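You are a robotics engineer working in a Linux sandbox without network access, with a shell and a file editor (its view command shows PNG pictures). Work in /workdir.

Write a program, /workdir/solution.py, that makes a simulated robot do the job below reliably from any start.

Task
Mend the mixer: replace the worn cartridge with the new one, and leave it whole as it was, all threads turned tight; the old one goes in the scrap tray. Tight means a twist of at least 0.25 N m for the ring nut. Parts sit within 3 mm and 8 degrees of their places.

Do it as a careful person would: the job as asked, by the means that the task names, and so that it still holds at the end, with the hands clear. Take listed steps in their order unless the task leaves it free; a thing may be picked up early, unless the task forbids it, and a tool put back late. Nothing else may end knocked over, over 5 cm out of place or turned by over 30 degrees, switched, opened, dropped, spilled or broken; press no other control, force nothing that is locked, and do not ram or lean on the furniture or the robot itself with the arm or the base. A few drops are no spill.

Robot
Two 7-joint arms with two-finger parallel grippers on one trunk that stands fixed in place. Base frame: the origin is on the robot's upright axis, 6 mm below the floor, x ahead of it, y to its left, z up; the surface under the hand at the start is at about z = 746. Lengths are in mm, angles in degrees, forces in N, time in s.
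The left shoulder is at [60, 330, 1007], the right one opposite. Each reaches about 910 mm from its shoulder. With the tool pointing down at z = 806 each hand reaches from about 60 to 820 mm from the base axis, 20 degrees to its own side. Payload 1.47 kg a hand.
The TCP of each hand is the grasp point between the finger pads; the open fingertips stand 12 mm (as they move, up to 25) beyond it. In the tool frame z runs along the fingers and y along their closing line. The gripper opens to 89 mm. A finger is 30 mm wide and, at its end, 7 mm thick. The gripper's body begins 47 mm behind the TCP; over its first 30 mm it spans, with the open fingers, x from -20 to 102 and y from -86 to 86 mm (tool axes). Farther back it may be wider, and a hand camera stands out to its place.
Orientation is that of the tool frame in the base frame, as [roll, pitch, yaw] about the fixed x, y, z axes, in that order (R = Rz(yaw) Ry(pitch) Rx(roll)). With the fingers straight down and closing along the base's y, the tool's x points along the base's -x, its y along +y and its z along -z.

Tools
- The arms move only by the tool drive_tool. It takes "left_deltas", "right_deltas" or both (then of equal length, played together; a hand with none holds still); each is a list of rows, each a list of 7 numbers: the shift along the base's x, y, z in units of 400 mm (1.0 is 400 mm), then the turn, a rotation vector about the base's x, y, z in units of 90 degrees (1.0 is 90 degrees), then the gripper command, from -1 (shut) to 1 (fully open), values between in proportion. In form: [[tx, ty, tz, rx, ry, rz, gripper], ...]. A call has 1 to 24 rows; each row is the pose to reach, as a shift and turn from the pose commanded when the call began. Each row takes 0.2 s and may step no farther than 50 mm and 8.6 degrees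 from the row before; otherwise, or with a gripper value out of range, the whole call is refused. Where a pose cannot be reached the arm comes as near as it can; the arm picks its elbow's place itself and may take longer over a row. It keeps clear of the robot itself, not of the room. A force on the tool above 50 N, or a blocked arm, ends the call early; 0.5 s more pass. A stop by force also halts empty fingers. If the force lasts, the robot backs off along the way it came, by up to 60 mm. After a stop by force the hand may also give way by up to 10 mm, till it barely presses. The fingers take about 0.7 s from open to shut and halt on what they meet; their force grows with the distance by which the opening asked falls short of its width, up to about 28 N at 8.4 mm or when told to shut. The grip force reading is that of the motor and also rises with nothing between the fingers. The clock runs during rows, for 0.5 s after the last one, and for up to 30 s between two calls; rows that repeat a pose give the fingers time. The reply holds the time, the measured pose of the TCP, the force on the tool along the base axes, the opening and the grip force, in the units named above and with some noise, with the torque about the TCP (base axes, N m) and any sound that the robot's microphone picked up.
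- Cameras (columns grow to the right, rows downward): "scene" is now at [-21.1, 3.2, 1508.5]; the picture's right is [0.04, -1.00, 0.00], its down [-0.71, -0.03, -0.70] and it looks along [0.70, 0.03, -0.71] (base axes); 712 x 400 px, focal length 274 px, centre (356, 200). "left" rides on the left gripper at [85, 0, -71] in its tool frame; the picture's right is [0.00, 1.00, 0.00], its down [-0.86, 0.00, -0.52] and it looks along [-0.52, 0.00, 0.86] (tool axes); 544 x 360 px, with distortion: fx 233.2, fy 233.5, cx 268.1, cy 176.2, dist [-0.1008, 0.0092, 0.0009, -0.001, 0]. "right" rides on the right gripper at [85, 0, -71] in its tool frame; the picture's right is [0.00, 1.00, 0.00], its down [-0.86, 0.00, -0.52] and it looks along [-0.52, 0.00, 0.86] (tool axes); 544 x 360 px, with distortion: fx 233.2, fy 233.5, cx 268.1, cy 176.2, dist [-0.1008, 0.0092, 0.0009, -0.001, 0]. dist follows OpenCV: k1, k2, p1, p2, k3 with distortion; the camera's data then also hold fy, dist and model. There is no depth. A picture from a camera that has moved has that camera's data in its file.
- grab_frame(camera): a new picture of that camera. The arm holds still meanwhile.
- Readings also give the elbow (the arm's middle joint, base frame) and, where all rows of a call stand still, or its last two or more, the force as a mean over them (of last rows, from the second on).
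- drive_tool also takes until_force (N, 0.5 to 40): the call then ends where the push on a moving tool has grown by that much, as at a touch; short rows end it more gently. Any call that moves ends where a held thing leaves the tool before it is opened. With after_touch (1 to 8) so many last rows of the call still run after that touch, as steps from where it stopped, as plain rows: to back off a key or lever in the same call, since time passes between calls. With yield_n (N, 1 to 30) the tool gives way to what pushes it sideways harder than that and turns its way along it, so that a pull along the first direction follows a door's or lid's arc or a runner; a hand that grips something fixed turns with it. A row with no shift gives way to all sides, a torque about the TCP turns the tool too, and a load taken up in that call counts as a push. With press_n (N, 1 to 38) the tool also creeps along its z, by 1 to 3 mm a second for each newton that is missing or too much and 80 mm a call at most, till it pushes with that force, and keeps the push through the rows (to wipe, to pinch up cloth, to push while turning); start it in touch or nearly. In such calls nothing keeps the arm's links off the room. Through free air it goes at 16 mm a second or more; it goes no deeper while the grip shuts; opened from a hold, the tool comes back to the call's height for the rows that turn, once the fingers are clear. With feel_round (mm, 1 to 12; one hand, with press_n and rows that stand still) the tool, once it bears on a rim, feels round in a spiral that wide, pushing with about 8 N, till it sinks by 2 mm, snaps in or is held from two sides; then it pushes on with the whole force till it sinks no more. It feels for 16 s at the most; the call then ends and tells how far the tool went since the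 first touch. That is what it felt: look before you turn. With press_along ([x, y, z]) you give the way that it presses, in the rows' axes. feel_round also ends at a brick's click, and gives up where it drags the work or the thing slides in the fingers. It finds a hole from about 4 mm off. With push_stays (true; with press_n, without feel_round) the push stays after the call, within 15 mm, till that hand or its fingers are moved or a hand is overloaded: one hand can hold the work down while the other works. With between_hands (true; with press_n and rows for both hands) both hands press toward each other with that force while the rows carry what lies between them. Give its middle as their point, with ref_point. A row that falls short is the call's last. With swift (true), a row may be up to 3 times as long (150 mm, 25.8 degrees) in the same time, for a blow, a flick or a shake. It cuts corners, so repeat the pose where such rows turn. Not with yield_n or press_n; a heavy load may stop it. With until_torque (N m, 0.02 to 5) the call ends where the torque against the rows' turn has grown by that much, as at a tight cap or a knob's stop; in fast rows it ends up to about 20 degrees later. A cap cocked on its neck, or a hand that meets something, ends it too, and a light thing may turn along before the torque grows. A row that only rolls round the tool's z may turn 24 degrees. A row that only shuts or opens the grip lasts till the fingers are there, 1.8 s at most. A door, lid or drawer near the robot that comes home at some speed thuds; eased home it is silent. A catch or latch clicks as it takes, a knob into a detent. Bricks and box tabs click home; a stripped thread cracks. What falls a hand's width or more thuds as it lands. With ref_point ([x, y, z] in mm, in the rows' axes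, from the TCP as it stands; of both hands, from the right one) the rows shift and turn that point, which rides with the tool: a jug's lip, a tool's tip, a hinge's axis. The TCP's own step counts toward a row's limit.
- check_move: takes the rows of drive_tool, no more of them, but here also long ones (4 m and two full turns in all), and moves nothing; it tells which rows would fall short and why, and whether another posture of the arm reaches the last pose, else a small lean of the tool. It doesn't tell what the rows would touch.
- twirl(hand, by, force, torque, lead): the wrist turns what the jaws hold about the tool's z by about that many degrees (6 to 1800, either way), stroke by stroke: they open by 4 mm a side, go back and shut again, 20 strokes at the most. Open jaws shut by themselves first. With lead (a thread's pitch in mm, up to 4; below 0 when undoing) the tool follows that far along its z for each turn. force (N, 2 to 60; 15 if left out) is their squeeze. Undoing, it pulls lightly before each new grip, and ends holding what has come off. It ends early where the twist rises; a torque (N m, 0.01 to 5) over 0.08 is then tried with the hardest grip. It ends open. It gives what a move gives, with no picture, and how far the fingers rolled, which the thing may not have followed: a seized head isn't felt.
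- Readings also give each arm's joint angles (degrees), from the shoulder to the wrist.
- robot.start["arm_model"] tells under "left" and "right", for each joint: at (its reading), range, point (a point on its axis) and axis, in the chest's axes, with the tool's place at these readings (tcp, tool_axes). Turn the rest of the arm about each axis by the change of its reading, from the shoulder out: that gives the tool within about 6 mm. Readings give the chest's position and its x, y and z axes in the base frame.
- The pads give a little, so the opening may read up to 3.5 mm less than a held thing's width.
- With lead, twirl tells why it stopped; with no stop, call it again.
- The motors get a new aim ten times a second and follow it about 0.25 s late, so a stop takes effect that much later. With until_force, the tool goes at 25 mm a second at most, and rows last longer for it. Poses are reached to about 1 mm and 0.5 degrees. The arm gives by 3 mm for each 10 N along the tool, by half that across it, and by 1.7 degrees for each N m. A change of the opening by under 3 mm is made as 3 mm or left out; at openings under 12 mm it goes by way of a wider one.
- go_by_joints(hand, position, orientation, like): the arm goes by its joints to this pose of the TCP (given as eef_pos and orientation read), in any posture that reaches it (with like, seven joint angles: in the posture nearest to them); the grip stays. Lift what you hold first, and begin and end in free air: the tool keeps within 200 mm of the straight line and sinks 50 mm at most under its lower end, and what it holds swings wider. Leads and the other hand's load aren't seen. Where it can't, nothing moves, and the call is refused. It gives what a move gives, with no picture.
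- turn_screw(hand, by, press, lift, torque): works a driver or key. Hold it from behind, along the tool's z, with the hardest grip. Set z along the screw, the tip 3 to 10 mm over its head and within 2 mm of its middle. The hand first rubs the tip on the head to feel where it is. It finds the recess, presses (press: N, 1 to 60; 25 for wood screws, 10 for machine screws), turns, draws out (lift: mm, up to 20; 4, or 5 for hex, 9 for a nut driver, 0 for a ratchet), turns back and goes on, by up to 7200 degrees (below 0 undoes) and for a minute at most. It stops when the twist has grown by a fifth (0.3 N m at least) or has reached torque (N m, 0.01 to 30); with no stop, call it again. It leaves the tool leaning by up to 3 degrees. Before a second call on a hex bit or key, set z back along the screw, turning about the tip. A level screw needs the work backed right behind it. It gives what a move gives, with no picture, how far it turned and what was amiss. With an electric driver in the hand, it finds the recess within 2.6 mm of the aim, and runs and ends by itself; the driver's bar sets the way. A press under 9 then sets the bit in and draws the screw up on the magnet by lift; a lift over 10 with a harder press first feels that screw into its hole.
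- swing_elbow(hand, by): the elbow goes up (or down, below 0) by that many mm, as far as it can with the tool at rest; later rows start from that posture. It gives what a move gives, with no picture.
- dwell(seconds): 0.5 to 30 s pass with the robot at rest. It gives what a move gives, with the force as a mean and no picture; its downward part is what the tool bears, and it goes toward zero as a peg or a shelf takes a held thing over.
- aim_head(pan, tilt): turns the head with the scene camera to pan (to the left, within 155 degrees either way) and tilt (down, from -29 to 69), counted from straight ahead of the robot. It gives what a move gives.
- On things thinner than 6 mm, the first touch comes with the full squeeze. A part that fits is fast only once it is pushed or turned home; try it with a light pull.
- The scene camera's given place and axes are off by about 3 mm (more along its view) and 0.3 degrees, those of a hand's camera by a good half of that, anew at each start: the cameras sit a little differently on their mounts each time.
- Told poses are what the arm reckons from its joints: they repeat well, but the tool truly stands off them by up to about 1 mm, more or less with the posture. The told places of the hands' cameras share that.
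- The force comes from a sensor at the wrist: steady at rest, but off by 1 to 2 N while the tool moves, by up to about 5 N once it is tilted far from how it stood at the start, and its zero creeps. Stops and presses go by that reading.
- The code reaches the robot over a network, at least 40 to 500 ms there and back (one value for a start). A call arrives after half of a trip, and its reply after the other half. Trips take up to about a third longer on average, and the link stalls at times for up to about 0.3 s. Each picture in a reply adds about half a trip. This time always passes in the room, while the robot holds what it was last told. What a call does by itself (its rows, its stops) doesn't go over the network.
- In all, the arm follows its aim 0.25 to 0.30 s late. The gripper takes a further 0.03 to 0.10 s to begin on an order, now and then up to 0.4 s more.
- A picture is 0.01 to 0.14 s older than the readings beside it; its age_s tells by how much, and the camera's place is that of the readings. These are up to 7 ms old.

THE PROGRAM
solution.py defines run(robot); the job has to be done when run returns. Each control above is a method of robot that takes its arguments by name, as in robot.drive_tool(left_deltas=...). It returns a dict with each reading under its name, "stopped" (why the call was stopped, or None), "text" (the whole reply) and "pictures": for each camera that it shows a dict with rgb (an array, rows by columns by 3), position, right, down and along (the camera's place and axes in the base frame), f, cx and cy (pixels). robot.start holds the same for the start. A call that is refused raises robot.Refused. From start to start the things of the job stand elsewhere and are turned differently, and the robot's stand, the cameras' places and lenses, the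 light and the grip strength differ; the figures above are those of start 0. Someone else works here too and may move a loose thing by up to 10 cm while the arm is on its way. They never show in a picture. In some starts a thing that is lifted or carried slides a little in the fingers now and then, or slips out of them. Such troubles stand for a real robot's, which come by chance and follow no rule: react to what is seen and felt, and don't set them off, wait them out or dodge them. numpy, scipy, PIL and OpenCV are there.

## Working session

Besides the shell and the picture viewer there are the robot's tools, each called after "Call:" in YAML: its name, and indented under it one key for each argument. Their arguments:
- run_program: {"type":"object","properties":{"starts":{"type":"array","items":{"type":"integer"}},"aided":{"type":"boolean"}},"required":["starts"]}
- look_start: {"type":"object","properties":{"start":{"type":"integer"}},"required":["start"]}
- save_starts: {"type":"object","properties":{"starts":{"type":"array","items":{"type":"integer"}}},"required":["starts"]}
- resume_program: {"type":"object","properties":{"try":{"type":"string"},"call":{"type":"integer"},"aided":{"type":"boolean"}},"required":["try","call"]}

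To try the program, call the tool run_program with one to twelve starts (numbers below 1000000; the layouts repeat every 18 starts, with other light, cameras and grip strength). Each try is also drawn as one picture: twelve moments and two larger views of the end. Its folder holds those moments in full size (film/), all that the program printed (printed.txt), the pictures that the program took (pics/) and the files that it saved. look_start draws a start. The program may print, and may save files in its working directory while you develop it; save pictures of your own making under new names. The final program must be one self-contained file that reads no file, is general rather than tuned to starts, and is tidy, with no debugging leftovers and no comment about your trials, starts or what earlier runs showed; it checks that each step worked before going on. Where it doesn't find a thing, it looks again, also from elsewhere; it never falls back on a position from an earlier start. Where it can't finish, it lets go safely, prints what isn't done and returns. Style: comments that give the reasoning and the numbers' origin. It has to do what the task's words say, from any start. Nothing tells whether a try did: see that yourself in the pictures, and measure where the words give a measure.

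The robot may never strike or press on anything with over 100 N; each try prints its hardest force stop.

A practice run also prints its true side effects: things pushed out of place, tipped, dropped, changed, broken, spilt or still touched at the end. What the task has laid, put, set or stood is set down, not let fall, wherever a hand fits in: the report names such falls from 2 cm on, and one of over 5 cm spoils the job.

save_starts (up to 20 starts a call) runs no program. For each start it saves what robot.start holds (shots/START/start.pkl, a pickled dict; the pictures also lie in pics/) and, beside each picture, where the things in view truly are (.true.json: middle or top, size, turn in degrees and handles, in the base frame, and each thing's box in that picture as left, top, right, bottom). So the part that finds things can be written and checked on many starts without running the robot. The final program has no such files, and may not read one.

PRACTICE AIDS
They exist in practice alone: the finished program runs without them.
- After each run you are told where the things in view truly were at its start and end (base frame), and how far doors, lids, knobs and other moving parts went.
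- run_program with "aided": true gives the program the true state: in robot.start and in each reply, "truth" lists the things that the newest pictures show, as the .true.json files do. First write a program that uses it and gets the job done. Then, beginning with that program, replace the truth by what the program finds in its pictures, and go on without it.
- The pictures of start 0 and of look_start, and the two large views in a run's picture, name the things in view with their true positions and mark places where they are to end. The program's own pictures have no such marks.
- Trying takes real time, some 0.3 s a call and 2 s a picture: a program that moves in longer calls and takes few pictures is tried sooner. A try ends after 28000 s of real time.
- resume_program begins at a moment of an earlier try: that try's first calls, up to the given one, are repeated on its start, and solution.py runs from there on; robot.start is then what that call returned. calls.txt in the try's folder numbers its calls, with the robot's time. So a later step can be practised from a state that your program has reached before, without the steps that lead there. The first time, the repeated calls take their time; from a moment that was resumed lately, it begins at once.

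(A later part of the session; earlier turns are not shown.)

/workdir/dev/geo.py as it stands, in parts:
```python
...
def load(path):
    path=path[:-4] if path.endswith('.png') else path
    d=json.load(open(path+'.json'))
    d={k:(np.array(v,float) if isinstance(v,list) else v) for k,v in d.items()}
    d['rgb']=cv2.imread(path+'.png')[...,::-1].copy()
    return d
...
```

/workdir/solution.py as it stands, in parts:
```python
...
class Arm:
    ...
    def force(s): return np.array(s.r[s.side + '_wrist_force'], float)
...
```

```bash
cd /workdir
mkdir -p src; cat > src/10_hand.py <<'EOF'
import math

import cv2
import numpy as np
from scipy.optimize import least_squares
from scipy.spatial.transform import Rotation

UP = np.array([0.0, 0.0, 1.0])


class Trouble(Exception):
    """A step failed and the program knows no way on."""


class Lost(Exception):
    """The carried part has left the fingers."""


def wrap(angle):
    return (angle + 180.0) % 360.0 - 180.0


def unit(angle):
    """Level unit vector with this bearing from the base's x."""
    return np.array([math.cos(math.radians(angle)), math.sin(math.radians(angle)), 0.0])


def bearing(vector):
    return math.degrees(math.atan2(vector[1], vector[0]))


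def turn(rotvec):
    return Rotation.from_rotvec(rotvec, degrees=True).as_matrix()


def rotvec_of(matrix):
    return Rotation.from_matrix(matrix).as_rotvec(degrees=True)


def at(xy, z):
    return np.array([xy[0], xy[1], z], float)


def tool_axes(heading, lean=0.0):
    """Fingers down with the camera's side toward `heading`; `lean` tips the camera's side up."""
    return turn(heading * UP) @ turn([0, -lean, 0]) @ np.diag([1.0, -1.0, -1.0])


def tip_reach(opening):
    """How far the fingertips stand beyond the TCP: they swing on 55 mm links (12 mm open, 25 at most)."""
    return math.sqrt(55.0 ** 2 - ((opening - 18.0) / 2) ** 2) - 30.1


class Hand:
    """One arm: its last readings, its reach and its moves."""

    # From the arm model: shoulder to wrist at full stretch, then sideways and along the tool to the TCP.
    STRETCH, WRIST_SIDE, WRIST_BACK = 649.0, 76.0, 247.0

    def __init__(self, robot, side):
        self.robot, self.side = robot, side
        self.shoulder = np.array(robot.start['arm_model'][side]['point'][0]) + robot.start['chest position']
        self.opening = 89.0
        self.load = None
        self.note(robot.start)

    def note(self, reply):
        def read(name):
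            return np.array(reply[f'{self.side}_{name}'], float)
        self.reply = reply
        self.place, self.force, self.torque = read('eef_pos'), read('wrist_force'), read('wrist_torque')
        self.axes = Rotation.from_euler('xyz', read('orientation'), degrees=True).as_matrix()
        self.width = float(read('grip_width'))
        self.wrist_roll = read('joint angles')[6] * (1 if self.side == 'left' else -1)

    def said(self, words):
        return words in self.reply['text']

    # ---- reach

    def spare_reach(self, place, axes):
        """How many mm the arm has left before it is stretched at this pose."""
        along = axes[:, 2]
        flange = place - self.WRIST_BACK * along - self.shoulder
        axial = flange @ along
        radial = np.linalg.norm(flange - axial * along)
        return self.STRETCH - math.hypot(axial, radial - self.WRIST_SIDE)

    def roll_at(self, place, heading):
        """The last joint's angle with the elbow up: zero with the camera's side away from the shoulder."""
        return wrap(heading - bearing(place - self.shoulder))

    def reaches(self, place, axes, spare=5.0):
        near = np.linalg.norm((place - self.shoulder)[:2]) < 260
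        return (not near and self.spare_reach(place, axes) >= spare
                and abs(self.roll_at(place, bearing(axes[:, 0]))) <= 165)

    # ---- moves

    def drive(self, poses, rest=0, **options):
        """Play (shift, rotation matrix) rows, given from the present pose. False if they were stopped."""
        poses = list(poses) + [poses[-1]] * rest
        grip = float(np.clip(self.opening / 44.5 - 1, -1, 1))
        done_shift, done_turn = np.zeros(3), np.eye(3)
        for first in range(0, len(poses), 24):
            part = poses[first:first + 24]
            rows = [[*map(float, (shift - done_shift) / 400), *map(float, rotvec_of(rot @ done_turn.T) / 90), grip]
                    for shift, rot in part]
            self.note(self.robot.drive_tool(**{f'{self.side}_deltas': rows}, **options))
            if self.reply['stopped']:
                return False
            done_shift, done_turn = part[-1]
        return True

    def shift(self, by, step=25.0, rest=0, **options):
        by = np.asarray(by, float)
        count = max(1, math.ceil(np.linalg.norm(by) / step))
        return self.drive([(by * (k + 1) / count, np.eye(3)) for k in range(count)], rest, **options)

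    def line(self, start, end, roll, step):
        """Poses from start to end, rolling the way that keeps the last joint inside its range."""
        (p0, r0), (p1, r1) = start, end
        h0, h1 = bearing(r0[:, 0]), bearing(r1[:, 0])
        swing = wrap(h1 - h0)
        arrives = roll + swing - wrap(bearing(p1 - self.shoulder) - bearing(p0 - self.shoulder))
        if abs(swing) > 20:
            swing -= 360 * round((arrives - self.roll_at(p1, h1)) / 360)
        tilt = rotvec_of(turn(-swing * UP) @ r1 @ r0.T)
        count = max(1, math.ceil(np.linalg.norm(p1 - p0) / step), math.ceil(math.hypot(swing, np.linalg.norm(tilt)) / 8))
        parts = np.arange(1, count + 1) / count
        return [(p0 + t * (p1 - p0), turn(t * swing * UP) @ turn(t * tilt) @ r0) for t in parts]

    def follow(self, poses, **options):
        return self.drive([(p - self.place, r @ self.axes.T) for p, r in poses], **options)

    def go(self, place, axes=None, step=30.0, **options):
        end = (np.asarray(place, float), self.axes if axes is None else axes)
        return self.follow(self.line((self.place, self.axes), end, self.wrist_roll, step), **options)

    def settle(self, place, axes, within=0.35):
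        """Creep to a pose in free air. The joints stick by about 0.5 mm, so errors are taken up in part only."""
        for _ in range(5):
            off, askew = place - self.place, rotvec_of(axes @ self.axes.T)
            if np.linalg.norm(off[:2]) < within and abs(off[2]) < 2 * within and np.linalg.norm(askew) < 0.45:
                return
            if np.linalg.norm(off) > 3 or np.linalg.norm(askew) > 3:
                self.go(place, axes, step=10)
            else:
                self.drive([(0.75 * off, turn(0.75 * askew))])

    def open_to(self, opening):
        self.opening = float(np.clip(opening, 0, 89))
        self.shift([0, 0, 0])

    def touch_down(self, depth, force=3.0, step=2.0):
        """Sink until something is felt; True if it was."""
        self.shift(-depth * UP, step, until_force=force)
        return bool(self.reply['stopped'])

    def picture(self):
        reply = self.robot.grab_frame(camera=self.side)
        self.truth = reply.get('truth', [])
        return reply['pictures'][self.side]
EOF
cat > dev/aided1.py <<'EOF'
import json
np.set_printoptions(suppress=True, precision=1, linewidth=200)
LOG = []
def run(robot):
    try:
        job(robot)
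    finally:
        json.dump(LOG, open('log.json', 'w'))

def job(robot):
    L, R = Hand(robot, 'left'), Hand(robot, 'right')
    known = {}
    npic = [0]
    def shot(h, tag):
        p = h.picture()
        for t in h.truth: known[t['name']] = t
        LOG.append(dict(tag=tag, side=h.side, place=list(h.place), axes=h.axes.tolist(), width=h.width, truth=h.truth, pos=list(p['position'])))
    def log(h, tag):
        extra = [l for l in h.reply['text'].split('\n') if not l.startswith(('left_', 'right_', 'chest', 'head', 't:', 'left joints', 'right joints'))]
        print(tag, 't %.0f p %s F %s w %.1f gf %.1f' % (h.reply['t'], h.place, h.force, h.width, h.reply[h.side + '_gripper_force']), ' | '.join(extra)[:200])
    def chk(h, tag, ok):
        if not ok: log(h, 'STOP ' + tag)
    for h, sg in ((R, -1), (L, 1)):
        h.go([400, sg * 250, 1080], tool_axes(0, 25), step=45); shot(h, 'survey')
        h.go([600, sg * 170, 1080], tool_axes(0, 25), step=45); shot(h, 'survey')
        if h is R: h.go([350, -400, 1050], tool_axes(0), step=45)
    d = known['dome cover']; M = at(d['centre'], 0); spout = d['yaw'] - 90
    T = known['new cartridge']['foot_top_z'][0]
    s = (known['tap lever']['foot_top_z'][1] - T) / 142.8
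    H = spout + 180; RM = tool_axes(H)
    print('mixer', M, spout, T, s, 'leaflet', known.get('leaflet'))
    zt = T + 143 * s
    L.go(at(M, zt + 35) - 60 * unit(H), RM); shot(L, 'mixer')
    for hd in (-135, -45, 45, 135):
        L.go(at(M, zt + 22), tool_axes(H + hd)); shot(L, 'calib')
    L.go(at(M, zt + 22), RM); shot(L, 'calib')
    def free(xy, others):
        return all(np.linalg.norm(xy[:2] - np.array(o[:2])) > r for o, r in others)
    others = [(known['new cartridge']['centre'], 150), (known['scrap']['top'], 140), (M, 190), (M + 90 * unit(spout), 140)]
    cands = sorted([np.array([x, y, 0.]) for x in range(360, 640, 10) for y in range(0, 520, 10)], key=lambda c: np.linalg.norm(c - M))
    spots = {}
    for n in ('tap lever', 'dome cover', 'hot stop ring', 'ring nut', 'worn cartridge'):
        spots[n] = next(c for c in cands if free(c, others)); others.append((spots[n], 100))
        if n == 'tap lever': others.append((spots[n] + 60 * unit(spout), 90))
    geo = {'tap lever': (114.5, 40, 2, 28.3), 'dome cover': (79.3, 49.3, 2, 34.4), 'hot stop ring': (99.3, 31.2, 1.2, 7.8), 'ring nut': (85, 44, 2, 14.3), 'worn cartridge': (59.2, 22.9, 38, 70)}
    def rel(h, n):
        t = known[n]
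        print('   ', n, 'in tool', h.axes.T @ (np.array(t['centre']) - h.place), 'yaw', wrap(t['yaw'] - bearing(h.axes[:, 0])).__round__(0), 'tilt', t['tilt'], 'c', t['centre'], 'w', h.width)
    def axis(n):
        t = known[n]; c = at(t['centre'], 0)
        return c - {'tap lever': 29.2 * s, 'worn cartridge': 1.5, 'new cartridge': 1.5}.get(n, 0) * unit(t['yaw'] - 90)
    safe = T + 165 * s
    for n, (foot, dia, up, tall) in geo.items():
        zg = T + (foot + up) * s + tip_reach(dia * s)
        RM = tool_axes(H + (210 if n == 'worn cartridge' else 0))
        L.opening = dia * s + 20
        L.go(at(M, safe), RM); shot(L, 'over ' + n)
        L.go(at(M, zg), RM, step=12); L.settle(at(M, zg), RM); shot(L, 'around ' + n)
        if n == 'ring nut':
            for k in range(4):
                L.note(robot.twirl(hand='left', by=-1440, force=30, lead=-1.5)); log(L, 'untwirl')
                if L.said('come off'): break
            L.opening = 0
        else:
            L.open_to(0); log(L, 'shut ' + n); shot(L, 'gripped ' + n); rel(L, n)
            peak = 0; z0 = L.place[2]
            for k in range(22):
                chk(L, 'pull', L.shift([0, 0, 3], step=1, yield_n=1))
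                peak = max(peak, -L.force[2])
                if L.said('heard'): log(L, 'pull')
                if L.place[2] > z0 + 5 and -L.force[2] < 2: break
            print('  peak pull', peak, 'rise', L.place[2] - z0)
        ztop = T + 135 * s + 8 + up * s + tip_reach(dia * s)
        if n == 'worn cartridge': ztop -= 35 * s
        chk(L, 'lift', L.shift([0, 0, ztop - L.place[2]], step=6))
        shot(L, 'lifted ' + n); rel(L, n)
        chk(L, 'carry', L.go(at(spots[n], ztop), RM))
        zs = T + up * s + tip_reach(dia * s)
        chk(L, 'lower', L.go(at(spots[n], zs + 10), RM)); shot(L, 'carried ' + n); rel(L, n)
        L.touch_down(25); L.open_to(dia * s + 20); shot(L, 'set ' + n); rel(L, n)
        L.go(at(spots[n], safe), RM); shot(L, 'overset ' + n)
    L.go(at(M, safe), RM); shot(L, 'seat')
    L.go(at(M, T + 125), RM); shot(L, 'seat')
    L.go(at(M, safe), RM)
    for n in reversed(geo):
        foot, dia, up, tall = geo[n]
        RM = tool_axes(H + (210 if n == 'worn cartridge' else 0))
        zs = T + up * s + tip_reach(dia * s)
        L.opening = dia * s + 22
        L.go(at(spots[n], safe), RM); shot(L, 'approach ' + n)
        c = axis(n)
        if np.linalg.norm(c - spots[n]) > 4: print('MOVED', n, known[n], spots[n])
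        if known[n]['tilt'] > 5: print('TIPPED', n, known[n]); return
        RG = RM if n not in ('tap lever', 'worn cartridge') else turn((known[n]['yaw'] - 90 - spout) * UP) @ RM
        L.go(at(c, safe), RG)
        L.go(at(c, zs), RG, step=20); L.settle(at(c, zs), RG); shot(L, 'aroundtable ' + n)
        L.open_to(0); shot(L, 'grippedtable ' + n); rel(L, n)
        ztop = T + 135 * s + 8 + up * s + tip_reach(dia * s)
        if n == 'worn cartridge': ztop -= 35 * s
        chk(L, 'lift', L.go(at(c, ztop), RG))
        chk(L, 'carry', L.go(at(M, ztop), RM)); shot(L, 'hover ' + n); rel(L, n)
        if L.width < 5: print('DROPPED', n); return
        L.settle(at(L.place + M - axis(n), ztop), RM)
        zg = T + (foot + up) * s + tip_reach(dia * s)
        L.touch_down(ztop - zg + 8); log(L, 'touch, over home by %.1f' % (L.place[2] - zg))
        if n == 'worn cartridge':
            for k in range(14):
                L.shift([0, 0, -4], step=1, yield_n=1)
                if k % 3 == 0: log(L, 'push')
                if L.place[2] < zg + 3 and L.force[2] > 12: break
            log(L, 'pushed %.1f' % (L.place[2] - zg))
        elif n == 'ring nut':
            if L.place[2] - zg > 8:
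                L.shift([0, 0, 0], rest=3, press_n=6, feel_round=3); log(L, 'feel %.1f' % (L.place[2] - zg))
                L.touch_down(15); log(L, 'touch %.1f' % (L.place[2] - zg))
            shot(L, 'laid ' + n)
            for k in range(2):
                L.note(robot.twirl(hand='left', by=1440, force=20, lead=1.5, torque=0.38)); log(L, 'twirl %.1f' % (L.place[2] - zg))
                if L.said('stopped'): break
        elif n == 'hot stop ring':
            if L.place[2] - zg > 3:
                L.shift([0, 0, 0], rest=3, press_n=6, feel_round=3); log(L, 'feel %.1f' % (L.place[2] - zg))
                L.touch_down(15); log(L, 'touch %.1f' % (L.place[2] - zg))
        else:
            shot(L, 'laid ' + n); rel(L, n)
            L.open_to(dia * s + 15); shot(L, 'released ' + n); rel(L, n)
            L.go(at(M, T + (foot + tall) * s + 30), RM)
            L.open_to(22 if n == 'dome cover' else 0)
            L.touch_down(15); z0 = L.place[2]; log(L, 'top %.1f' % (z0 - T - (foot + tall) * s - 24.5))
            for k in range(14):
                f = L.force[2]
                L.shift([0, 0, -3], step=1, yield_n=1)
                if L.said('heard') or L.force[2] > 36: break
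            log(L, 'pressed %.1f before %.1f' % (L.place[2] - z0, f))
            L.shift([0, 0, 3 * k + 8], step=5)
        if n not in ('tap lever', 'dome cover'): L.open_to(dia * s + 20)
        L.go(at(M, safe + (15 if n == 'tap lever' else 0)), RM); shot(L, 'done ' + n); print('   ', known[n])
EOF
cat src/10_hand.py dev/aided1.py > solution.py
```

```text
(no output)
```

Call:
run_program:
  starts: [1]
  aided: true

```text
start 1: the program ran to its end; ended at 628 s after 274 calls; force stops 0; side effects: none; picture: runs/018_start1/film.png
truly, at the start (base frame, mm): new cartridge middle [722.0, -26.0, 779.0], turned 88.0 degrees; dome cover middle [680.0, 137.0, 844.0], turned -88.0 degrees; tap lever middle [649.0, 136.0, 878.0], turned -88.0 degrees; scrap top [611.0, -83.0, 746.0], turned -5.0 degrees; scrap tray middle [611.0, -83.0, 756.0], turned -5.0 degrees
truly, at the end (base frame, mm): new cartridge middle [722.0, -26.0, 779.0], turned 88.0 degrees; dome cover middle [680.0, 137.0, 844.0], turned -88.0 degrees; tap lever middle [649.0, 137.0, 878.0], turned -89.0 degrees; scrap top [611.0, -83.0, 746.0], turned -5.0 degrees; leaflet middle [902.0, 136.0, 878.0], turned -97.0 degrees; scrap tray middle [611.0, -83.0, 756.0], turned -5.0 degrees
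36.5 872.3] F [ 0.4 -0.5  0.7] w 32.9 gf 27.3 stopped in row 24 (left hand): the force on the tool changed by as much as was asked; the commanded pose now lies on the row's line, as far along as the tool got
    {'name': 'hot stop ring', 'centre': [680.0, 137.0, 851.0], 'size': [33.0, 33.0, 8.0], 'yaw': -88.0, 'tilt': 0, 'foot_top_z': [847.0, 855.0]}
    dome cover in tool [ 0.2 -0.3  4.4] yaw -90.0 tilt 0 c [500.0, 20.0, 761.0] w 52.0
    dome cover in tool [0.2 0.  5.5] yaw -90.0 tilt 0 c [681.0, 137.0, 912.0] w 52.0
touch, over home by 0.4 t 559 p [679.8 136.8 850.6] F [ 0.2 -0.7  0.6] w 52.0 gf 27.1 stopped in row 13 (left hand): the force on the tool changed by as much as was asked; the commanded pose now lies on the row's line, as far along as the tool got
    dome cover in tool [ 0.2 -0.2  4.6] yaw -90.0 tilt 0 c [680.0, 137.0, 846.0] w 52.0
    dome cover in tool [ 0.2 -0.2  4.5] yaw -90.0 tilt 0 c [680.0, 137.0, 846.0] w 67.2
top 2.6 t 565 p [679.8 136.9 889.3] F [ 0.2 -0.8  0.4] w 21.6 gf 0.0 stopped in row 4 (left hand): the force on the tool changed by as much as was asked; the commanded pose now lies on the row's line, as far along as the tool got
pressed -1.5 before 12.5 t 572 p [679.3 137.  887.8] F [-1.5 -0.1 15.2] w 21.6 gf 1.0 heard: snap
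    {'name': 'dome cover', 'centre': [680.0, 137.0, 844.0], 'size': [52.0, 52.0, 36.0], 'yaw': -88.0, 'tilt': 0, 'foot_top_z': [826.0, 863.0]}
    tap lever in tool [-31.   -0.2  11. ] yaw -90.0 tilt 0 c [571.0, 309.0, 757.0] w 42.4
    tap lever in tool [-31.   -0.8  12.4] yaw -91.0 tilt 2 c [649.0, 137.0, 907.0] w 42.4
touch, over home by 2.0 t 605 p [680.3 137.  890.7] F [-0.3 -0.3  0.4] w 42.4 gf 27.8 stopped in row 17 (left hand): the force on the tool changed by as much as was asked; the commanded pose now lies on the row's line, as far along as the tool got
    tap lever in tool [-31.2  -0.2  11.9] yaw -91.0 tilt 2 c [649.0, 136.0, 879.0] w 42.4
    tap lever in tool [-30.1  -0.1  11.9] yaw -91.0 tilt 0 c [650.0, 136.0, 879.0] w 57.6
top -3.1 t 612 p [679.6 136.7 914.4] F [-0.1 -0.5  0.6] w 0.0 gf 22.2 stopped in row 7 (left hand): the force on the tool changed by as much as was asked; the commanded pose now lies on the row's line, as far along as the tool got
pressed -1.4 before 23.0 t 624 p [680.1 136.3 913. ] F [-6.9  2.2 27.3] w 0.0 gf 21.7 heard: snap
    {'name': 'tap lever', 'centre': [649.0, 137.0, 878.0], 'size': [42.0, 104.0, 30.0], 'yaw': -89.0, 'tilt': 0, 'foot_top_z': [863.0, 893.0]}
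```

```bash
cd /workdir; python3 - <<'EOF'
s=open('dev/aided1.py').read()
s=s.replace("LOG = []\n","LOG = []\nimport builtins\n_f = open('log.txt', 'w')\ndef print(*a):\n    builtins.print(*a, file=_f, flush=True)\n    if any(w in str(a[0]) for w in ('STOP', 'MOVED', 'TIPPED', 'DROPPED')): builtins.print(*a)\n")
open('dev/aided1.py','w').write(s)
EOF
cat src/10_hand.py dev/aided1.py > solution.py; ls runs/018_start1; grep -v "in tool" runs/018_start1/printed.txt | cut -c1-150 | head -30
```

```text
calls.txt
film
film.png
log.json
pics
printed.txt
solution.py
mixer [680. 137.   0.] -178.0 742.0 1.057422969187675 leaflet {'name': 'leaflet', 'centre': [902.0, 136.0, 878.0], 'size': [429.0, 197.0, 271.0], 'yaw
shut tap lever t 55 p [680.  136.6 888.9] F [ 0.1 -0.1  0. ] w 42.4 gf 27.7 
pull t 61 p [681.9 135.1 904. ] F [ 0.2 -0.2  0.8] w 42.4 gf 27.8 heard: pop
  peak pull 18.3 rise 15.100000000000023
shut dome cover t 81 p [680.2 136.9 850.9] F [ 0.  -0.4 -0.1] w 52.0 gf 27.7 
pull t 86 p [680.2 136.4 860.2] F [-0.1 -0.2 -0.8] w 52.0 gf 27.5 heard: pop
  peak pull 10.5 rise 9.300000000000068
shut hot stop ring t 109 p [680.2 136.8 873. ] F [-0.1 -0.1  0.2] w 33.1 gf 28.3 
  peak pull 0.5 rise 5.600000000000023
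untwirl t 201 p [680.6 136.8 861.7] F [-0.3 -0.6 -0.1] w 69.6 gf 0.2 fingers rolled: -870.0 | strokes: 6
untwirl t 259 p [680.5 137.1 869.7] F [-0.1 -0.3 -0.5] w 46.4 gf 27.6 fingers rolled: -600.0 | strokes: 6 | stopped: it has come off its thread and is
shut worn cartridge t 285 p [680.1 136.7 870.4] F [ 0.2 -0.3 -0.3] w 24.0 gf 28.2 
  peak pull 16.4 rise 37.30000000000007
STOP carry t 308 p [630.2 410.9 921.1] F [ 0.1 -0.3  0. ] w 0.0 gf 18.3 heard: thud | stopped in row 10 (left hand): the held thing left the tool; the
touch, over home by 32.2 t 350 p [680.5 137.9 901.8] F [ 0.1 -0.6  0.5] w 24.0 gf 27.8 stopped in row 12 (left hand): the force on the tool changed by
push t 352 p [680.4 137.7 901.7] F [-2.  -1.3  5.6] w 24.0 gf 28.3 
push t 357 p [680.8 137.7 898.3] F [-5.   0.  15.6] w 24.0 gf 27.6 
push t 362 p [681.4 137.6 887. ] F [-5.8  1.3 16.7] w 24.0 gf 28.1 
push t 367 p [680.8 137.8 875.7] F [-7.1  0.6 17.7] w 24.0 gf 27.3 
pushed 2.7 t 369 p [681.1 137.5 872.3] F [-8.   1.  18.9] w 24.0 gf 27.9 
    {'name': 'worn cartridge', 'centre': [679.0, 137.0, 844.0], 'size': [35.0, 38.0, 74.0], 'yaw': -87.0, 'tilt': 2, 'foot_top_z': [807.0, 882.0]}
touch, over home by 10.5 t 403 p [680.3 137.3 867.5] F [ 0.8 -0.3 -0.1] w 46.4 gf 28.0 stopped in row 3 (left hand): the force on the tool changed by 
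feel 4.6 t 417 p [679.2 137.3 861.6] F [ 1.3 -0.8  1. ] w 46.4 gf 28.0 the left tool went since the first touch: [-0.7, 0.2, 0.0] | stopped in row 4 (
touch 4.6 t 419 p [679.2 137.3 861.6] F [ 0.9 -0.6  0.8] w 46.4 gf 28.4 stopped in row 3 (left hand): the force on the tool changed by as much as was 
twirl 1.3 t 494 p [678.5 135.7 858.3] F [ 0.2 -0.4  0.1] w 70.0 gf 0.0 fingers rolled: 1053.0 | strokes: 8 | stopped: the twist at the wrist rose to t
    {'name': 'ring nut', 'centre': [680.0, 137.0, 840.0], 'size': [46.0, 46.0, 15.0], 'yaw': 109.0, 'tilt': 0, 'foot_top_z': [832.0, 847.0]}
touch, over home by -0.4 t 530 p [679.3 136.5 872.3] F [ 0.4 -0.5  0.7] w 32.9 gf 27.3 stopped in row 24 (left hand): the force on the tool changed by
    {'name': 'hot stop ring', 'centre': [680.0, 137.0, 851.0], 'size': [33.0, 33.0, 8.0], 'yaw': -88.0, 'tilt': 0, 'foot_top_z': [847.0, 855.0]}
touch, over home by 0.4 t 559 p [679.8 136.8 850.6] F [ 0.2 -0.7  0.6] w 52.0 gf 27.1 stopped in row 13 (left hand): the force on the tool changed by 
top 2.6 t 565 p [679.8 136.9 889.3] F [ 0.2 -0.8  0.4] w 21.6 gf 0.0 stopped in row 4 (left hand): the force on the tool changed by as much as was ask
```

Call:
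run_program:
  starts: [2,3,4,5,6,7,8,9]
  aided: true

```text
start 2: the program ran to its end; ended at 501 s after 284 calls; force stops 0; side effects: none; picture: runs/019_start2/film.png
truly, at the start (base frame, mm): new cartridge middle [693.0, 118.0, 770.0], turned -87.0 degrees; dome cover middle [690.0, 208.0, 830.0], turned -92.0 degrees; tap lever middle [661.0, 209.0, 862.0], turned -92.0 degrees; scrap top [568.0, 48.0, 740.0], turned -85.0 degrees; scrap tray middle [568.0, 48.0, 749.0], turned -85.0 degrees
truly, at the end (base frame, mm): new cartridge middle [693.0, 118.0, 770.0], turned -87.0 degrees; dome cover middle [690.0, 208.0, 830.0], turned -93.0 degrees; tap lever middle [661.0, 208.0, 862.0], turned -90.0 degrees; scrap top [568.0, 48.0, 740.0], turned -85.0 degrees; leaflet middle [910.0, 146.0, 865.0], turned -98.0 degrees; scrap tray middle [568.0, 48.0, 749.0], turned -85.0 degrees

start 3: the program ran to its end; ended at 268 s after 150 calls; force stops 0; side effects: none; picture: runs/019_start3/film.png
truly, at the start (base frame, mm): new cartridge middle [642.0, -207.0, 768.0], turned -112.0 degrees; dome cover middle [710.0, 128.0, 831.0], turned -88.0 degrees; tap lever middle [680.0, 127.0, 864.0], turned -88.0 degrees; scrap top [806.0, -190.0, 736.0], turned -76.0 degrees
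truly, at the end (base frame, mm): new cartridge middle [642.0, -207.0, 768.0], turned -112.0 degrees; hot stop ring middle [501.0, 199.0, 736.0], turned -88.0 degrees; ring nut middle [480.0, 99.0, 739.0], turned 92.0 degrees; dome cover middle [548.0, 0.0, 749.0], turned -88.0 degrees; tap lever middle [581.0, 290.0, 746.0], turned -88.0 degrees; worn cartridge middle [642.0, 348.0, 768.0], turned -65.0 degrees; scrap top [806.0, -190.0, 736.0], turned -76.0 degrees; leaflet middle [913.0, 167.0, 870.0], turned -94.0 degrees
STOP carry t 268 p [660.4 300.  907. ] F [ 0.2  0.6 -0.1] w 0.0 gf 21.2 heard: thud | stopped in row 4 (left hand): the held thing left the tool; the commanded pose is now the measured one
DROPPED worn cartridge

start 4: the program crashed; ended at 414 s after 130 calls; force stops 0; side effects: none; picture: runs/019_start4/film.png
truly, at the start (base frame, mm): new cartridge middle [657.0, -19.0, 770.0], turned -110.0 degrees; dome cover middle [717.0, 88.0, 832.0], turned -92.0 degrees; tap lever middle [688.0, 90.0, 864.0], turned -92.0 degrees; scrap top [584.0, -162.0, 739.0], turned 55.0 degrees; scrap tray middle [584.0, -162.0, 748.0], turned 55.0 degrees
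truly, at the end (base frame, mm): new cartridge middle [657.0, -19.0, 770.0], turned -110.0 degrees; hot stop ring middle [717.0, 88.0, 838.0], turned -92.0 degrees; dome cover middle [717.0, 88.0, 832.0], turned -92.0 degrees; tap lever middle [592.0, 171.0, 747.0], turned -148.0 degrees; worn cartridge middle [716.0, 88.0, 830.0], turned -92.0 degrees; scrap top [584.0, -162.0, 739.0], turned 55.0 degrees; leaflet middle [926.0, -55.0, 877.0], turned -87.0 degrees; scrap tray middle [584.0, -162.0, 748.0], turned 55.0 degrees
STOP lift t 130 p [727.8  88.  840.4] F [ 3.1  0.4 -0.3] w 49.2 gf 27.3 stops so far: 1 | stopped in row 11 (left hand): the arm was blocked; the commanded pose is now the measured one
STOP lift t 413 p [716.7  88.7 895.1] F [ 0.3 -0.4 -0.5] w 0.0 gf 22.3 stops so far: 1 | stopped in row 8 (left hand): the held thing left the tool; the commanded pose is now the measured one
Traceback (most recent call last):
  File "solution.py", line 174, in run
    job(robot)
    ~~~^^^^^^^
  File "solution.py", line 244, in job
    shot(L, 'lifted ' + n); rel(L, n)
                            ~~~^^^^^^
  File "solution.py", line 215, in rel
    t = known[n]
        ~~~~~^^^
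KeyError: 'ring nut'

start 5: the program ran to its end; ended at 676 s after 286 calls; force stops 0; side effects: none; picture: runs/019_start5/film.png
truly, at the start (base frame, mm): new cartridge middle [551.0, -18.0, 771.0], turned 152.0 degrees; dome cover middle [676.0, 149.0, 834.0], turned -89.0 degrees; tap lever middle [646.0, 148.0, 867.0], turned -89.0 degrees; scrap top [689.0, -28.0, 739.0], turned 24.0 degrees
truly, at the end (base frame, mm): new cartridge middle [551.0, -18.0, 771.0], turned 152.0 degrees; dome cover middle [676.0, 149.0, 834.0], turned -88.0 degrees; tap lever middle [646.0, 149.0, 867.0], turned -90.0 degrees; scrap top [689.0, -28.0, 739.0], turned 24.0 degrees; scrap tray middle [689.0, -28.0, 748.0], turned 24.0 degrees; leaflet middle [915.0, 219.0, 866.0], turned -81.0 degrees

start 6: the program ran to its end; ended at 619 s after 283 calls; force stops 0; side effects: none; picture: runs/019_start6/film.png
truly, at the start (base frame, mm): new cartridge middle [765.0, 81.0, 765.0], turned 43.0 degrees; dome cover middle [690.0, 224.0, 828.0], turned -91.0 degrees; tap lever middle [661.0, 225.0, 860.0], turned -91.0 degrees; scrap top [531.0, 154.0, 734.0], turned 50.0 degrees; scrap tray middle [531.0, 154.0, 743.0], turned 50.0 degrees
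truly, at the end (base frame, mm): new cartridge middle [765.0, 81.0, 765.0], turned 43.0 degrees; dome cover middle [690.0, 224.0, 828.0], turned -92.0 degrees; tap lever middle [661.0, 225.0, 860.0], turned -90.0 degrees; scrap top [531.0, 154.0, 734.0], turned 50.0 degrees; leaflet middle [909.0, 222.0, 871.0], turned -91.0 degrees; scrap tray middle [531.0, 154.0, 743.0], turned 50.0 degrees
STOP lower t 258 p [628.8 470.6 768.6] F [0.4 0.2 0. ] w 0.0 gf 20.5 stopped in row 5 (left hand): the held thing left the tool; the commanded pose is now the measured one
MOVED ring nut {'name': 'ring nut', 'centre': [629.0, 447.0, 737.0], 'size': [44.0, 44.0, 14.0], 'yaw': 100.0, 'tilt': 0, 'foot_top_z': [730.0, 745.0]} [630. 470.   0.]

start 7: the program ran to its end; ended at 617 s after 314 calls; force stops 0; side effects: none; picture: runs/019_start7/film.png
truly, at the start (base frame, mm): new cartridge middle [541.0, 259.0, 769.0], turned 147.0 degrees; dome cover middle [669.0, 238.0, 831.0], turned -87.0 degrees; tap lever middle [639.0, 237.0, 864.0], turned -87.0 degrees; scrap top [510.0, 54.0, 737.0], turned -13.0 degrees; scrap tray middle [510.0, 54.0, 747.0], turned -13.0 degrees
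truly, at the end (base frame, mm): new cartridge middle [531.0, 324.0, 749.0], turned -155.0 degrees; hot stop ring middle [671.0, 239.0, 848.0], turned -94.0 degrees; dome cover middle [671.0, 239.0, 840.0], turned -93.0 degrees; tap lever middle [540.0, 241.0, 745.0], turned -59.0 degrees; worn cartridge middle [669.0, 238.0, 839.0], turned -76.0 degrees; scrap top [510.0, 54.0, 737.0], turned -13.0 degrees; leaflet middle [898.0, 288.0, 873.0], turned -87.0 degrees; scrap tray middle [510.0, 54.0, 747.0], turned -13.0 degrees

start 8: the program ran to its end; ended at 575 s after 269 calls; force stops 0; side effects: none; picture: runs/019_start8/film.png
truly, at the start (base frame, mm): new cartridge middle [714.0, -126.0, 770.0], turned 112.0 degrees; dome cover middle [669.0, 180.0, 831.0], turned -87.0 degrees; tap lever middle [641.0, 178.0, 862.0], turned -87.0 degrees; scrap top [685.0, 32.0, 740.0], turned -103.0 degrees
truly, at the end (base frame, mm): new cartridge middle [714.0, -126.0, 770.0], turned 112.0 degrees; dome cover middle [669.0, 180.0, 831.0], turned -86.0 degrees; tap lever middle [641.0, 178.0, 862.0], turned -86.0 degrees; scrap top [685.0, 32.0, 740.0], turned -103.0 degrees; scrap tray middle [685.0, 32.0, 750.0], turned -103.0 degrees; leaflet middle [918.0, 124.0, 861.0], turned -88.0 degrees

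start 9: the program ran to its end; ended at 540 s after 280 calls; force stops 0; side effects: none; picture: runs/019_start9/film.png
truly, at the start (base frame, mm): new cartridge middle [527.0, -64.0, 775.0], turned -45.0 degrees; dome cover middle [723.0, 163.0, 840.0], turned -92.0 degrees; tap lever middle [693.0, 164.0, 873.0], turned -92.0 degrees; scrap top [692.0, -88.0, 742.0], turned -79.0 degrees
truly, at the end (base frame, mm): new cartridge middle [527.0, -64.0, 775.0], turned -45.0 degrees; dome cover middle [723.0, 163.0, 840.0], turned -91.0 degrees; tap lever middle [693.0, 165.0, 873.0], turned -93.0 degrees; scrap top [692.0, -88.0, 742.0], turned -79.0 degrees; leaflet middle [923.0, 239.0, 870.0], turned -102.0 degrees; scrap tray middle [692.0, -88.0, 751.0], turned -79.0 degrees
```

```bash
cd /workdir
for s in 4 7; do echo == $s; grep -v "^mixer" runs/019_start$s/log.txt | sed -e "s/'size'[^]]*\], //; s/'box.*//; s/stopped in row.*the force on the tool changed.*/TOUCH/" | cut -c1-135 | head -$((s==4?14:0)) ; done;  grep -v "^mixer" runs/019_start7/log.txt | sed -e "s/'size'[^]]*\], //; s/'box.*//; s/stopped in row.*the force on the tool changed.*/TOUCH/" | cut -c1-135 | sed -n '1,8p;32,64p'; for s in 2 3 5 6 7 8 9; do echo $s $(grep "peak pull" runs/019_start$s/log.txt | awk '{printf "%s/%.0f ", $3, $5}') $(grep pressed runs/019_start$s/log.txt | awk '{printf "P%s,%s ", $2, $4}') $(grep "twirl" runs/019_start$s/log.txt | grep -o "rolled: [-0-9]*" | cut -d' ' -f2); done
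```

```text
== 4
shut tap lever t 54 p [717.1  88.4 875.5] F [0.3 0.  0.3] w 40.0 gf 28.1 
    tap lever in tool [-29.1  -0.6  11.7] yaw -90.0 tilt 0 c [688.0, 90.0, 864.0] w 40.0
pull t 71 p [716.1  88.9 899.6] F [ 0.  -0.3 -0.7] w 40.0 gf 27.9 left hand out of reach, approached as far as the arm can: row 2 (row 
  peak pull 19.1 rise 24.100000000000023
    tap lever in tool [-29.5  -0.7  13.3] yaw -90.0 tilt 1 c [686.0, 91.0, 892.0] w 40.0
    tap lever in tool [-29.3  -0.2  14.3] yaw -90.0 tilt 1 c [673.0, 108.0, 891.0] w 40.0
    tap lever in tool [-107.6  -60.4  149. ] yaw -146.0 tilt 177 c [592.0, 171.0, 747.0] w 60.0
shut dome cover t 99 p [718.   88.2 838.8] F [1.3 1.3 0.4] w 49.2 gf 27.9 
    dome cover in tool [-1.   0.3  6.8] yaw -90.0 tilt 0 c [717.0, 88.0, 832.0] w 49.2
  peak pull 2.2 rise 1.6000000000000227
STOP lift t 130 p [727.8  88.  840.4] F [ 3.1  0.4 -0.3] w 49.2 gf 27.3 stops so far: 1 | stopped in row 11 (left hand): the arm was bl
    dome cover in tool [-10.9   0.3   8.3] yaw -90.0 tilt 0 c [717.0, 88.0, 832.0] w 49.2
    dome cover in tool [-10.2   0.5   8.6] yaw -90.0 tilt 0 c [717.0, 88.0, 832.0] w 49.2
    dome cover in tool [-10.8   0.3   8.2] yaw -90.0 tilt 0 c [717.0, 88.0, 832.0] w 69.2
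== 7
shut tap lever t 49 p [669.3 237.9 874.5] F [0.1 0.1 0. ] w 40.8 gf 27.9 
    tap lever in tool [-30.3  -0.8  10.6] yaw -90.0 tilt 0 c [639.0, 237.0, 864.0] w 40.8
pull t 54 p [670.9 237.4 889.1] F [ 1.4 -0.7  2.4] w 40.8 gf 27.2 heard: pop
  peak pull 18.0 rise 14.600000000000023
    tap lever in tool [-29.7  -0.2  11.2] yaw -91.0 tilt 1 c [640.0, 237.0, 890.0] w 40.8
    tap lever in tool [-30.1  -0.3  10.8] yaw -91.0 tilt 1 c [580.0, 418.0, 757.0] w 40.8
    tap lever in tool [-29.2  -0.3  10.4] yaw -91.0 tilt 0 c [581.0, 418.0, 748.0] w 60.8
shut dome cover t 75 p [669.  238.1 837.9] F [-0.1  0.3  0. ] w 49.6 gf 27.5 
    worn cartridge in tool [ 1.4  1.  27.6] yaw 60.0 tilt 0 c [559.0, 511.0, 769.0] w 23.2
    worn cartridge in tool [ 2.5 -0.3 28. ] yaw 67.0 tilt 0 c [668.0, 238.0, 878.0] w 23.2
touch, over home by 31.5 t 304 p [669.8 238.9 888. ] F [0.1 0.3 0.8] w 23.2 gf 28.0 TOUCH
push t 305 p [669.7 238.8 888. ] F [-2.2  0.7  5.2] w 23.2 gf 28.0 
push t 310 p [669.8 238.6 887.4] F [-4.6  0.3 13.5] w 22.8 gf 27.9 
push t 314 p [670.2 239.4 873.8] F [-5.   1.4 17.2] w 22.8 gf 27.9 
push t 319 p [670.1 239.3 867.2] F [-7.   1.4 24.6] w 22.8 gf 27.8 
push t 323 p [670.9 239.3 864.5] F [-13.2   2.4  37.8] w 23.2 gf 28.3 
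pushed 7.9 t 325 p [671.  239.3 864.4] F [-16.4   3.1  43.9] w 22.8 gf 27.6 
    {'name': 'worn cartridge', 'centre': [669.0, 238.0, 839.0], 'yaw': -78.0, 'tilt': 4, 'foot_top_z': [803.0, 876.0]}
    ring nut in tool [-0.2  0.3 16.7] yaw -90.0 tilt 0 c [392.0, 270.0, 741.0] w 44.4
    ring nut in tool [-0.9  0.2 17.6] yaw -91.0 tilt 0 c [670.0, 238.0, 887.0] w 44.4
touch, over home by 26.0 t 351 p [670.5 238.2 870.6] F [-0.2  0.5  0.6] w 44.4 gf 28.0 TOUCH
feel 10.5 t 358 p [670.2 238.2 855.1] F [-0.6  0.8  0.9] w 44.4 gf 27.6 the left tool went since the first touch: [-0.3, 0.2, -15.8] | 
touch 10.5 t 359 p [670.4 238.2 855.1] F [-0.1  0.6  0.6] w 44.4 gf 28.4 TOUCH
twirl 16.4 t 424 p [668.8 239.5 861. ] F [-0.2  0.5  0.4] w 66.8 gf 0.0 fingers rolled: 1090.0 | strokes: 7
twirl 24.2 t 476 p [670.4 234.  868.8] F [0.1 0.6 0.8] w 33.6 gf 28.4 fingers rolled: 540.0 | strokes: 4 | stopped: the grip shut on no
    {'name': 'ring nut', 'centre': [669.0, 238.0, 838.0], 'yaw': 83.0, 'tilt': 3, 'foot_top_z': [829.0, 847.0]}
    hot stop ring in tool [ 0.3  0.2 22.1] yaw -90.0 tilt 0 c [460.0, 390.0, 737.0] w 31.6
    hot stop ring in tool [-1.   0.5 15.8] yaw -90.0 tilt 0 c [669.0, 238.0, 889.0] w 31.6
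touch, over home by 10.1 t 500 p [669.7 238.8 869.6] F [-0.2  1.4  0.5] w 31.6 gf 27.7 TOUCH
feel 9.7 t 517 p [670.1 238.4 869.2] F [-2.4 -0.1  6.2] w 31.6 gf 27.9 the left tool went since the first touch: [0.4, -0.4, -0.4]
touch 9.6 t 518 p [670.1 238.6 869.1] F [-0.4  0.8  0.8] w 31.6 gf 28.2 TOUCH
    {'name': 'hot stop ring', 'centre': [670.0, 238.0, 849.0], 'yaw': -89.0, 'tilt': 2, 'foot_top_z': [845.0, 854.0]}
    dome cover in tool [0.3 0.1 6.9] yaw -90.0 tilt 0 c [421.0, 169.0, 751.0] w 49.6
    dome cover in tool [-0.8 -0.   6.4] yaw -90.0 tilt 1 c [669.0, 238.0, 896.0] w 49.6
touch, over home by 8.7 t 549 p [670.  238.1 846.8] F [-0.3  0.6  0.3] w 49.6 gf 28.1 TOUCH
    dome cover in tool [-0.   0.1  5.8] yaw -90.0 tilt 1 c [670.0, 238.0, 841.0] w 49.6
    dome cover in tool [-0.   0.1  5.8] yaw -90.0 tilt 0 c [670.0, 238.0, 841.0] w 65.2
top 8.8 t 555 p [669.7 238.4 881.8] F [-0.5  1.1  1. ] w 22.0 gf 0.0 TOUCH
pressed -1.7 before 34.6 t 570 p [673.3 238.1 880.1] F [-1.3  0.5 36.4] w 21.6 gf 4.6 
    {'name': 'dome cover', 'centre': [670.0, 238.0, 840.0], 'yaw': -92.0, 'tilt': 3, 'foot_top_z': [820.0, 859.0]}
    tap lever in tool [-29.7   0.   10.8] yaw -90.0 tilt 0 c [581.0, 418.0, 748.0] w 40.8
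2 17.0/23 12.1/13 0/6 11.5/33 P-1.9,13.9 P-1.2,25.8 -880 -180 1028
3 16.6/12 13.3/10 0.1/5 10.3/12 -870 -180
5 18.5/15 12.7/13 0/7 7.5/36 P-1.3,16.6 P-1.2,22.5 -880 -530 1090 207
6 18.9/15 13.0/13 0.3/6 16.6/36 P-1.6,16.5 P-1.3,24.2 -870 -550 1080 182
7 18.0/15 13.2/13 0.2/6 17.9/38 P-1.7,34.6 P-0.4,33.0 -890 -360 1090 540
8 17.6/14 11.3/12 0/5 14.4/34 P-1.7,20.6 P-1.4,27.0 -880 -540 1090 232
9 17.7/11 13.4/15 0.1/6 16.1/46 P-1.7,19.3 P-0.9,19.7 -880 -170 928
```

```bash
cd /workdir; cat > dev/slides.py <<'EOF'
import json,sys,glob,numpy as np
np.set_printoptions(suppress=True,precision=1)
for d in sys.argv[1:]:
    L=json.load(open(d+'/log.json')); ref={}
    for e in L:
        w=e['tag'].split(' ',1)
        if len(w)<2: continue
        t=[t for t in e['truth'] if t['name']==w[1]]
        if not t: continue
        t=t[0]; A=np.array(e['axes']); rel=A.T@(np.array(t['centre'])-e['place']); yaw=(t['yaw']-np.degrees(np.arctan2(A[1,0],A[0,0]))+180)%360-180
        if w[0] in('gripped','grippedtable'): ref[w[1]]=(rel,yaw,t['tilt'])
        elif w[0] in('lifted','carried','hover') and w[1] in ref:
            r=ref[w[1]]; dv=rel-r[0]; dy=(yaw-r[1]+180)%360-180
            if np.abs(dv).max()>1.9 or abs(dy)>2 or t['tilt']>2: print(d[5:],e['tag'],dv,'dyaw %.0f'%dy,'tilt',t['tilt'],'w',e['width'])
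            ref[w[1]]=(rel,yaw,t['tilt'])
EOF
python3 dev/slides.py runs/018_start1 runs/019_start*; python3 -c "
import json,numpy as np
for e in json.load(open('runs/019_start4/log.json'))[10:17]: print(e['tag'],np.round(e['place'],1))
"; sed -n 28,52p runs/019_start4/calls.txt | tr '\n' ';'; grep -h "pull t" runs/019_start4/log.txt
```

```text
018_start1 carried tap lever [-1.  -0.   2.6] dyaw -0 tilt 4 w 42.4
018_start1 carried worn cartridge [ 5.1  5.2 32.5] dyaw 11 tilt 5 w 0.0
018_start1 hover hot stop ring [-0.2  0.4 -4.6] dyaw -0 tilt 0 w 33.1
019_start3 lifted dome cover [-1.4 -0.3  7.1] dyaw 0 tilt 0 w 50.8
019_start3 carried dome cover [-1.2 -0.1  4.1] dyaw 0 tilt 0 w 50.8
019_start3 lifted worn cartridge [-0.1 -0.6  3.5] dyaw 0 tilt 4 w 23.6
019_start3 carried worn cartridge [1.5 1.2 5.2] dyaw -5 tilt 4 w 23.6
019_start3 hover worn cartridge [ -8.8  49.5 111.3] dyaw 26 tilt 0 w 0.0
019_start4 lifted dome cover [-9.9  0.   1.5] dyaw -0 tilt 0 w 49.2
019_start7 carried worn cartridge [ 0.2 -0.1  0.6] dyaw -4 tilt 0 w 23.2
019_start7 hover worn cartridge [ 1.1 -1.3  0.4] dyaw 7 tilt 0 w 23.2
019_start7 hover hot stop ring [-1.3  0.3 -6.3] dyaw -0 tilt 0 w 31.6
019_start7 hover tap lever [-0.   1.3  2.2] dyaw 2 tilt 4 w 40.4
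over tap lever [716.5  88.2 899.6]
around tap lever [717.   88.2 875.6]
gripped tap lever [717.1  88.4 875.5]
lifted tap lever [716.   89.4 904.1]
carried tap lever [702.8 106.9 904.2]
set tap lever [704.6 105.9 890.2]
overset tap lever [704.8 107.3 890.5]
28 56.2 s drive_tool;29 57.8 s drive_tool;30 59.4 s drive_tool;31 61.0 s drive_tool;32 62.7 s drive_tool;33 64.3 s drive_tool;34 65.9 s drive_tool;35 67.5 s drive_tool;36 68.7 s drive_tool;37 69.9 s drive_tool;38 71.3 s drive_tool;39 72.7 s drive_tool;40 73.2 s grab_frame;41 74.9 s drive_tool;42 76.1 s drive_tool;43 76.5 s grab_frame;44 79.8 s drive_tool;45 81.2 s drive_tool;46 81.7 s grab_frame;47 83.2 s drive_tool;48 83.6 s grab_frame;49 85.6 s drive_tool;50 86.1 s grab_frame;51 88.7 s drive_tool;52 89.9 s drive_tool;pull t 71 p [716.1  88.9 899.6] F [ 0.  -0.3 -0.7] w 40.0 gf 27.9 left hand out of reach, approached as far as the arm can: row 2 (row 2: the arm is stretched; short by 1.0 mm and 0.0 degrees) | heard: pop
```

```bash
cd /workdir
cat > dev/e1.py <<'EOF'
np.set_printoptions(suppress=True, precision=1, linewidth=200)
def run(robot):
    L = Hand(robot, 'left'); L.opening = 0
    def log(h, tag):
        extra = [l for l in h.reply['text'].split('\n') if not l.startswith(('left_', 'right_', 'chest', 'head', 't:', 'left joints', 'right joints'))]
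        print(tag, 't %.0f p %s F %s w %.1f' % (h.reply['t'], h.place, h.force, h.width), h.reply['left_joint angles'], h.spare_reach(h.place, h.axes), ' | '.join(extra)[:400])
    log(L, 'start')
    L.go([620, 250, 904], L.axes); log(L, 'go')
    L.go([620, 250, 904], L.axes); log(L, 'go')
    m = robot.start.get('arm_model'); print(m and m['left'])
EOF
cat src/10_hand.py dev/e1.py | sed "s/self.shoulder = np.array(robot.start\['arm_model'\].*/self.shoulder = np.array([60., 330, 1007])/" > solution.py
```

```text
(no output)
```

Call:
resume_program:
  try: "019_start4"
  call: 39
  aided: true

```text
start 4: the program ran to its end; ended at 76 s after 2 calls; force stops 0; side effects: mx lever is still touched; picture: runs/020_start4/film.png
truly, at the start (base frame, mm): new cartridge middle [657.0, -19.0, 770.0], turned -110.0 degrees; dome cover middle [717.0, 88.0, 832.0], turned -92.0 degrees; tap lever middle [688.0, 90.0, 864.0], turned -92.0 degrees; scrap top [584.0, -162.0, 739.0], turned 55.0 degrees; scrap tray middle [584.0, -162.0, 748.0], turned 55.0 degrees
truly, at the end (base frame, mm): new cartridge middle [657.0, -19.0, 770.0], turned -110.0 degrees; dome cover middle [717.0, 88.0, 832.0], turned -92.0 degrees; tap lever middle [673.0, 117.0, 893.0], turned -92.0 degrees; worn cartridge middle [716.0, 88.0, 830.0], turned -92.0 degrees; scrap top [584.0, -162.0, 739.0], turned 55.0 degrees; leaflet middle [926.0, -55.0, 877.0], turned -87.0 degrees; scrap tray middle [584.0, -162.0, 748.0], turned 55.0 degrees
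start t 73 p [716.1  89.3 904.1] F [-0.2 -0.5 -0.9] w 40.0 [20.1, 67.3, -1.2, 21.9, 1.8, 92.9, 17.9] -0.14053331211437126 
go t 74 p [704.1 113.2 904.6] F [-0.2 -0.4 -0.9] w 40.0 [18.4, 79.9, -0.5, -2.1, 1.0, 105.1, 16.8] 15.283296844025472 left hand out of reach, approached as far as the arm can: row 2 (row 2: joint 4 at its end (1 is at the shoulder); short by 26.0 mm and 0.0 degrees)
go t 75 p [703.3 115.1 905.2] F [ 0.  -0.6 -0.8] w 40.0 [18.2, 80.5, -0.5, -3.4, 1.0, 105.7, 16.6] 16.894530420179763 left hand out of reach, approached as far as the arm can: row 1 (row 1: joint 4 at its end (1 is at the shoulder); short by 24.0 mm and 0.0 degrees)
{'at': [92.4, -28.62, -54.01, 113.71, -22.94, 84.53, -135.7], 'range': [[-175.0, 175.0], [-116.0, 118.0], [-175.0, 175.0], [-3.0, 181.0], [-175.0, 175.0], [-95.0, 178.0], [-175.0, 175.0]], 'point': [[60.0, 330.0, 0.0], [60.0, 330.0, 0.0], [65.9, 470.2, 257.2], [107.2, 441.4, 272.0], [377.1, 220.1, 310.4], [377.1, 220.1, 310.4], [431.5, 167.0, 213.4]], 'axis': [[0.0, 0.0, -1.0], [0.9991, -0.0419, 0.0], [-0.0201, -0.4785, -0.8778], [0.6168, 0.6851, -0.3876], [-0.7124, 0.6953, 0.0953], [0.6985, 0.7156, 0.0004], [-0.0003, -0.0003, 1.0]], 'slides': [False, False, False, False, False, False, False], 'tcp': [431.6, 167.1, 63.6], 'tool_axes': [[-1.0, 0.0002, -0.0003], [0.0002, 1.0, 0.0003], [0.0003, 0.0003, -1.0]]}
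```

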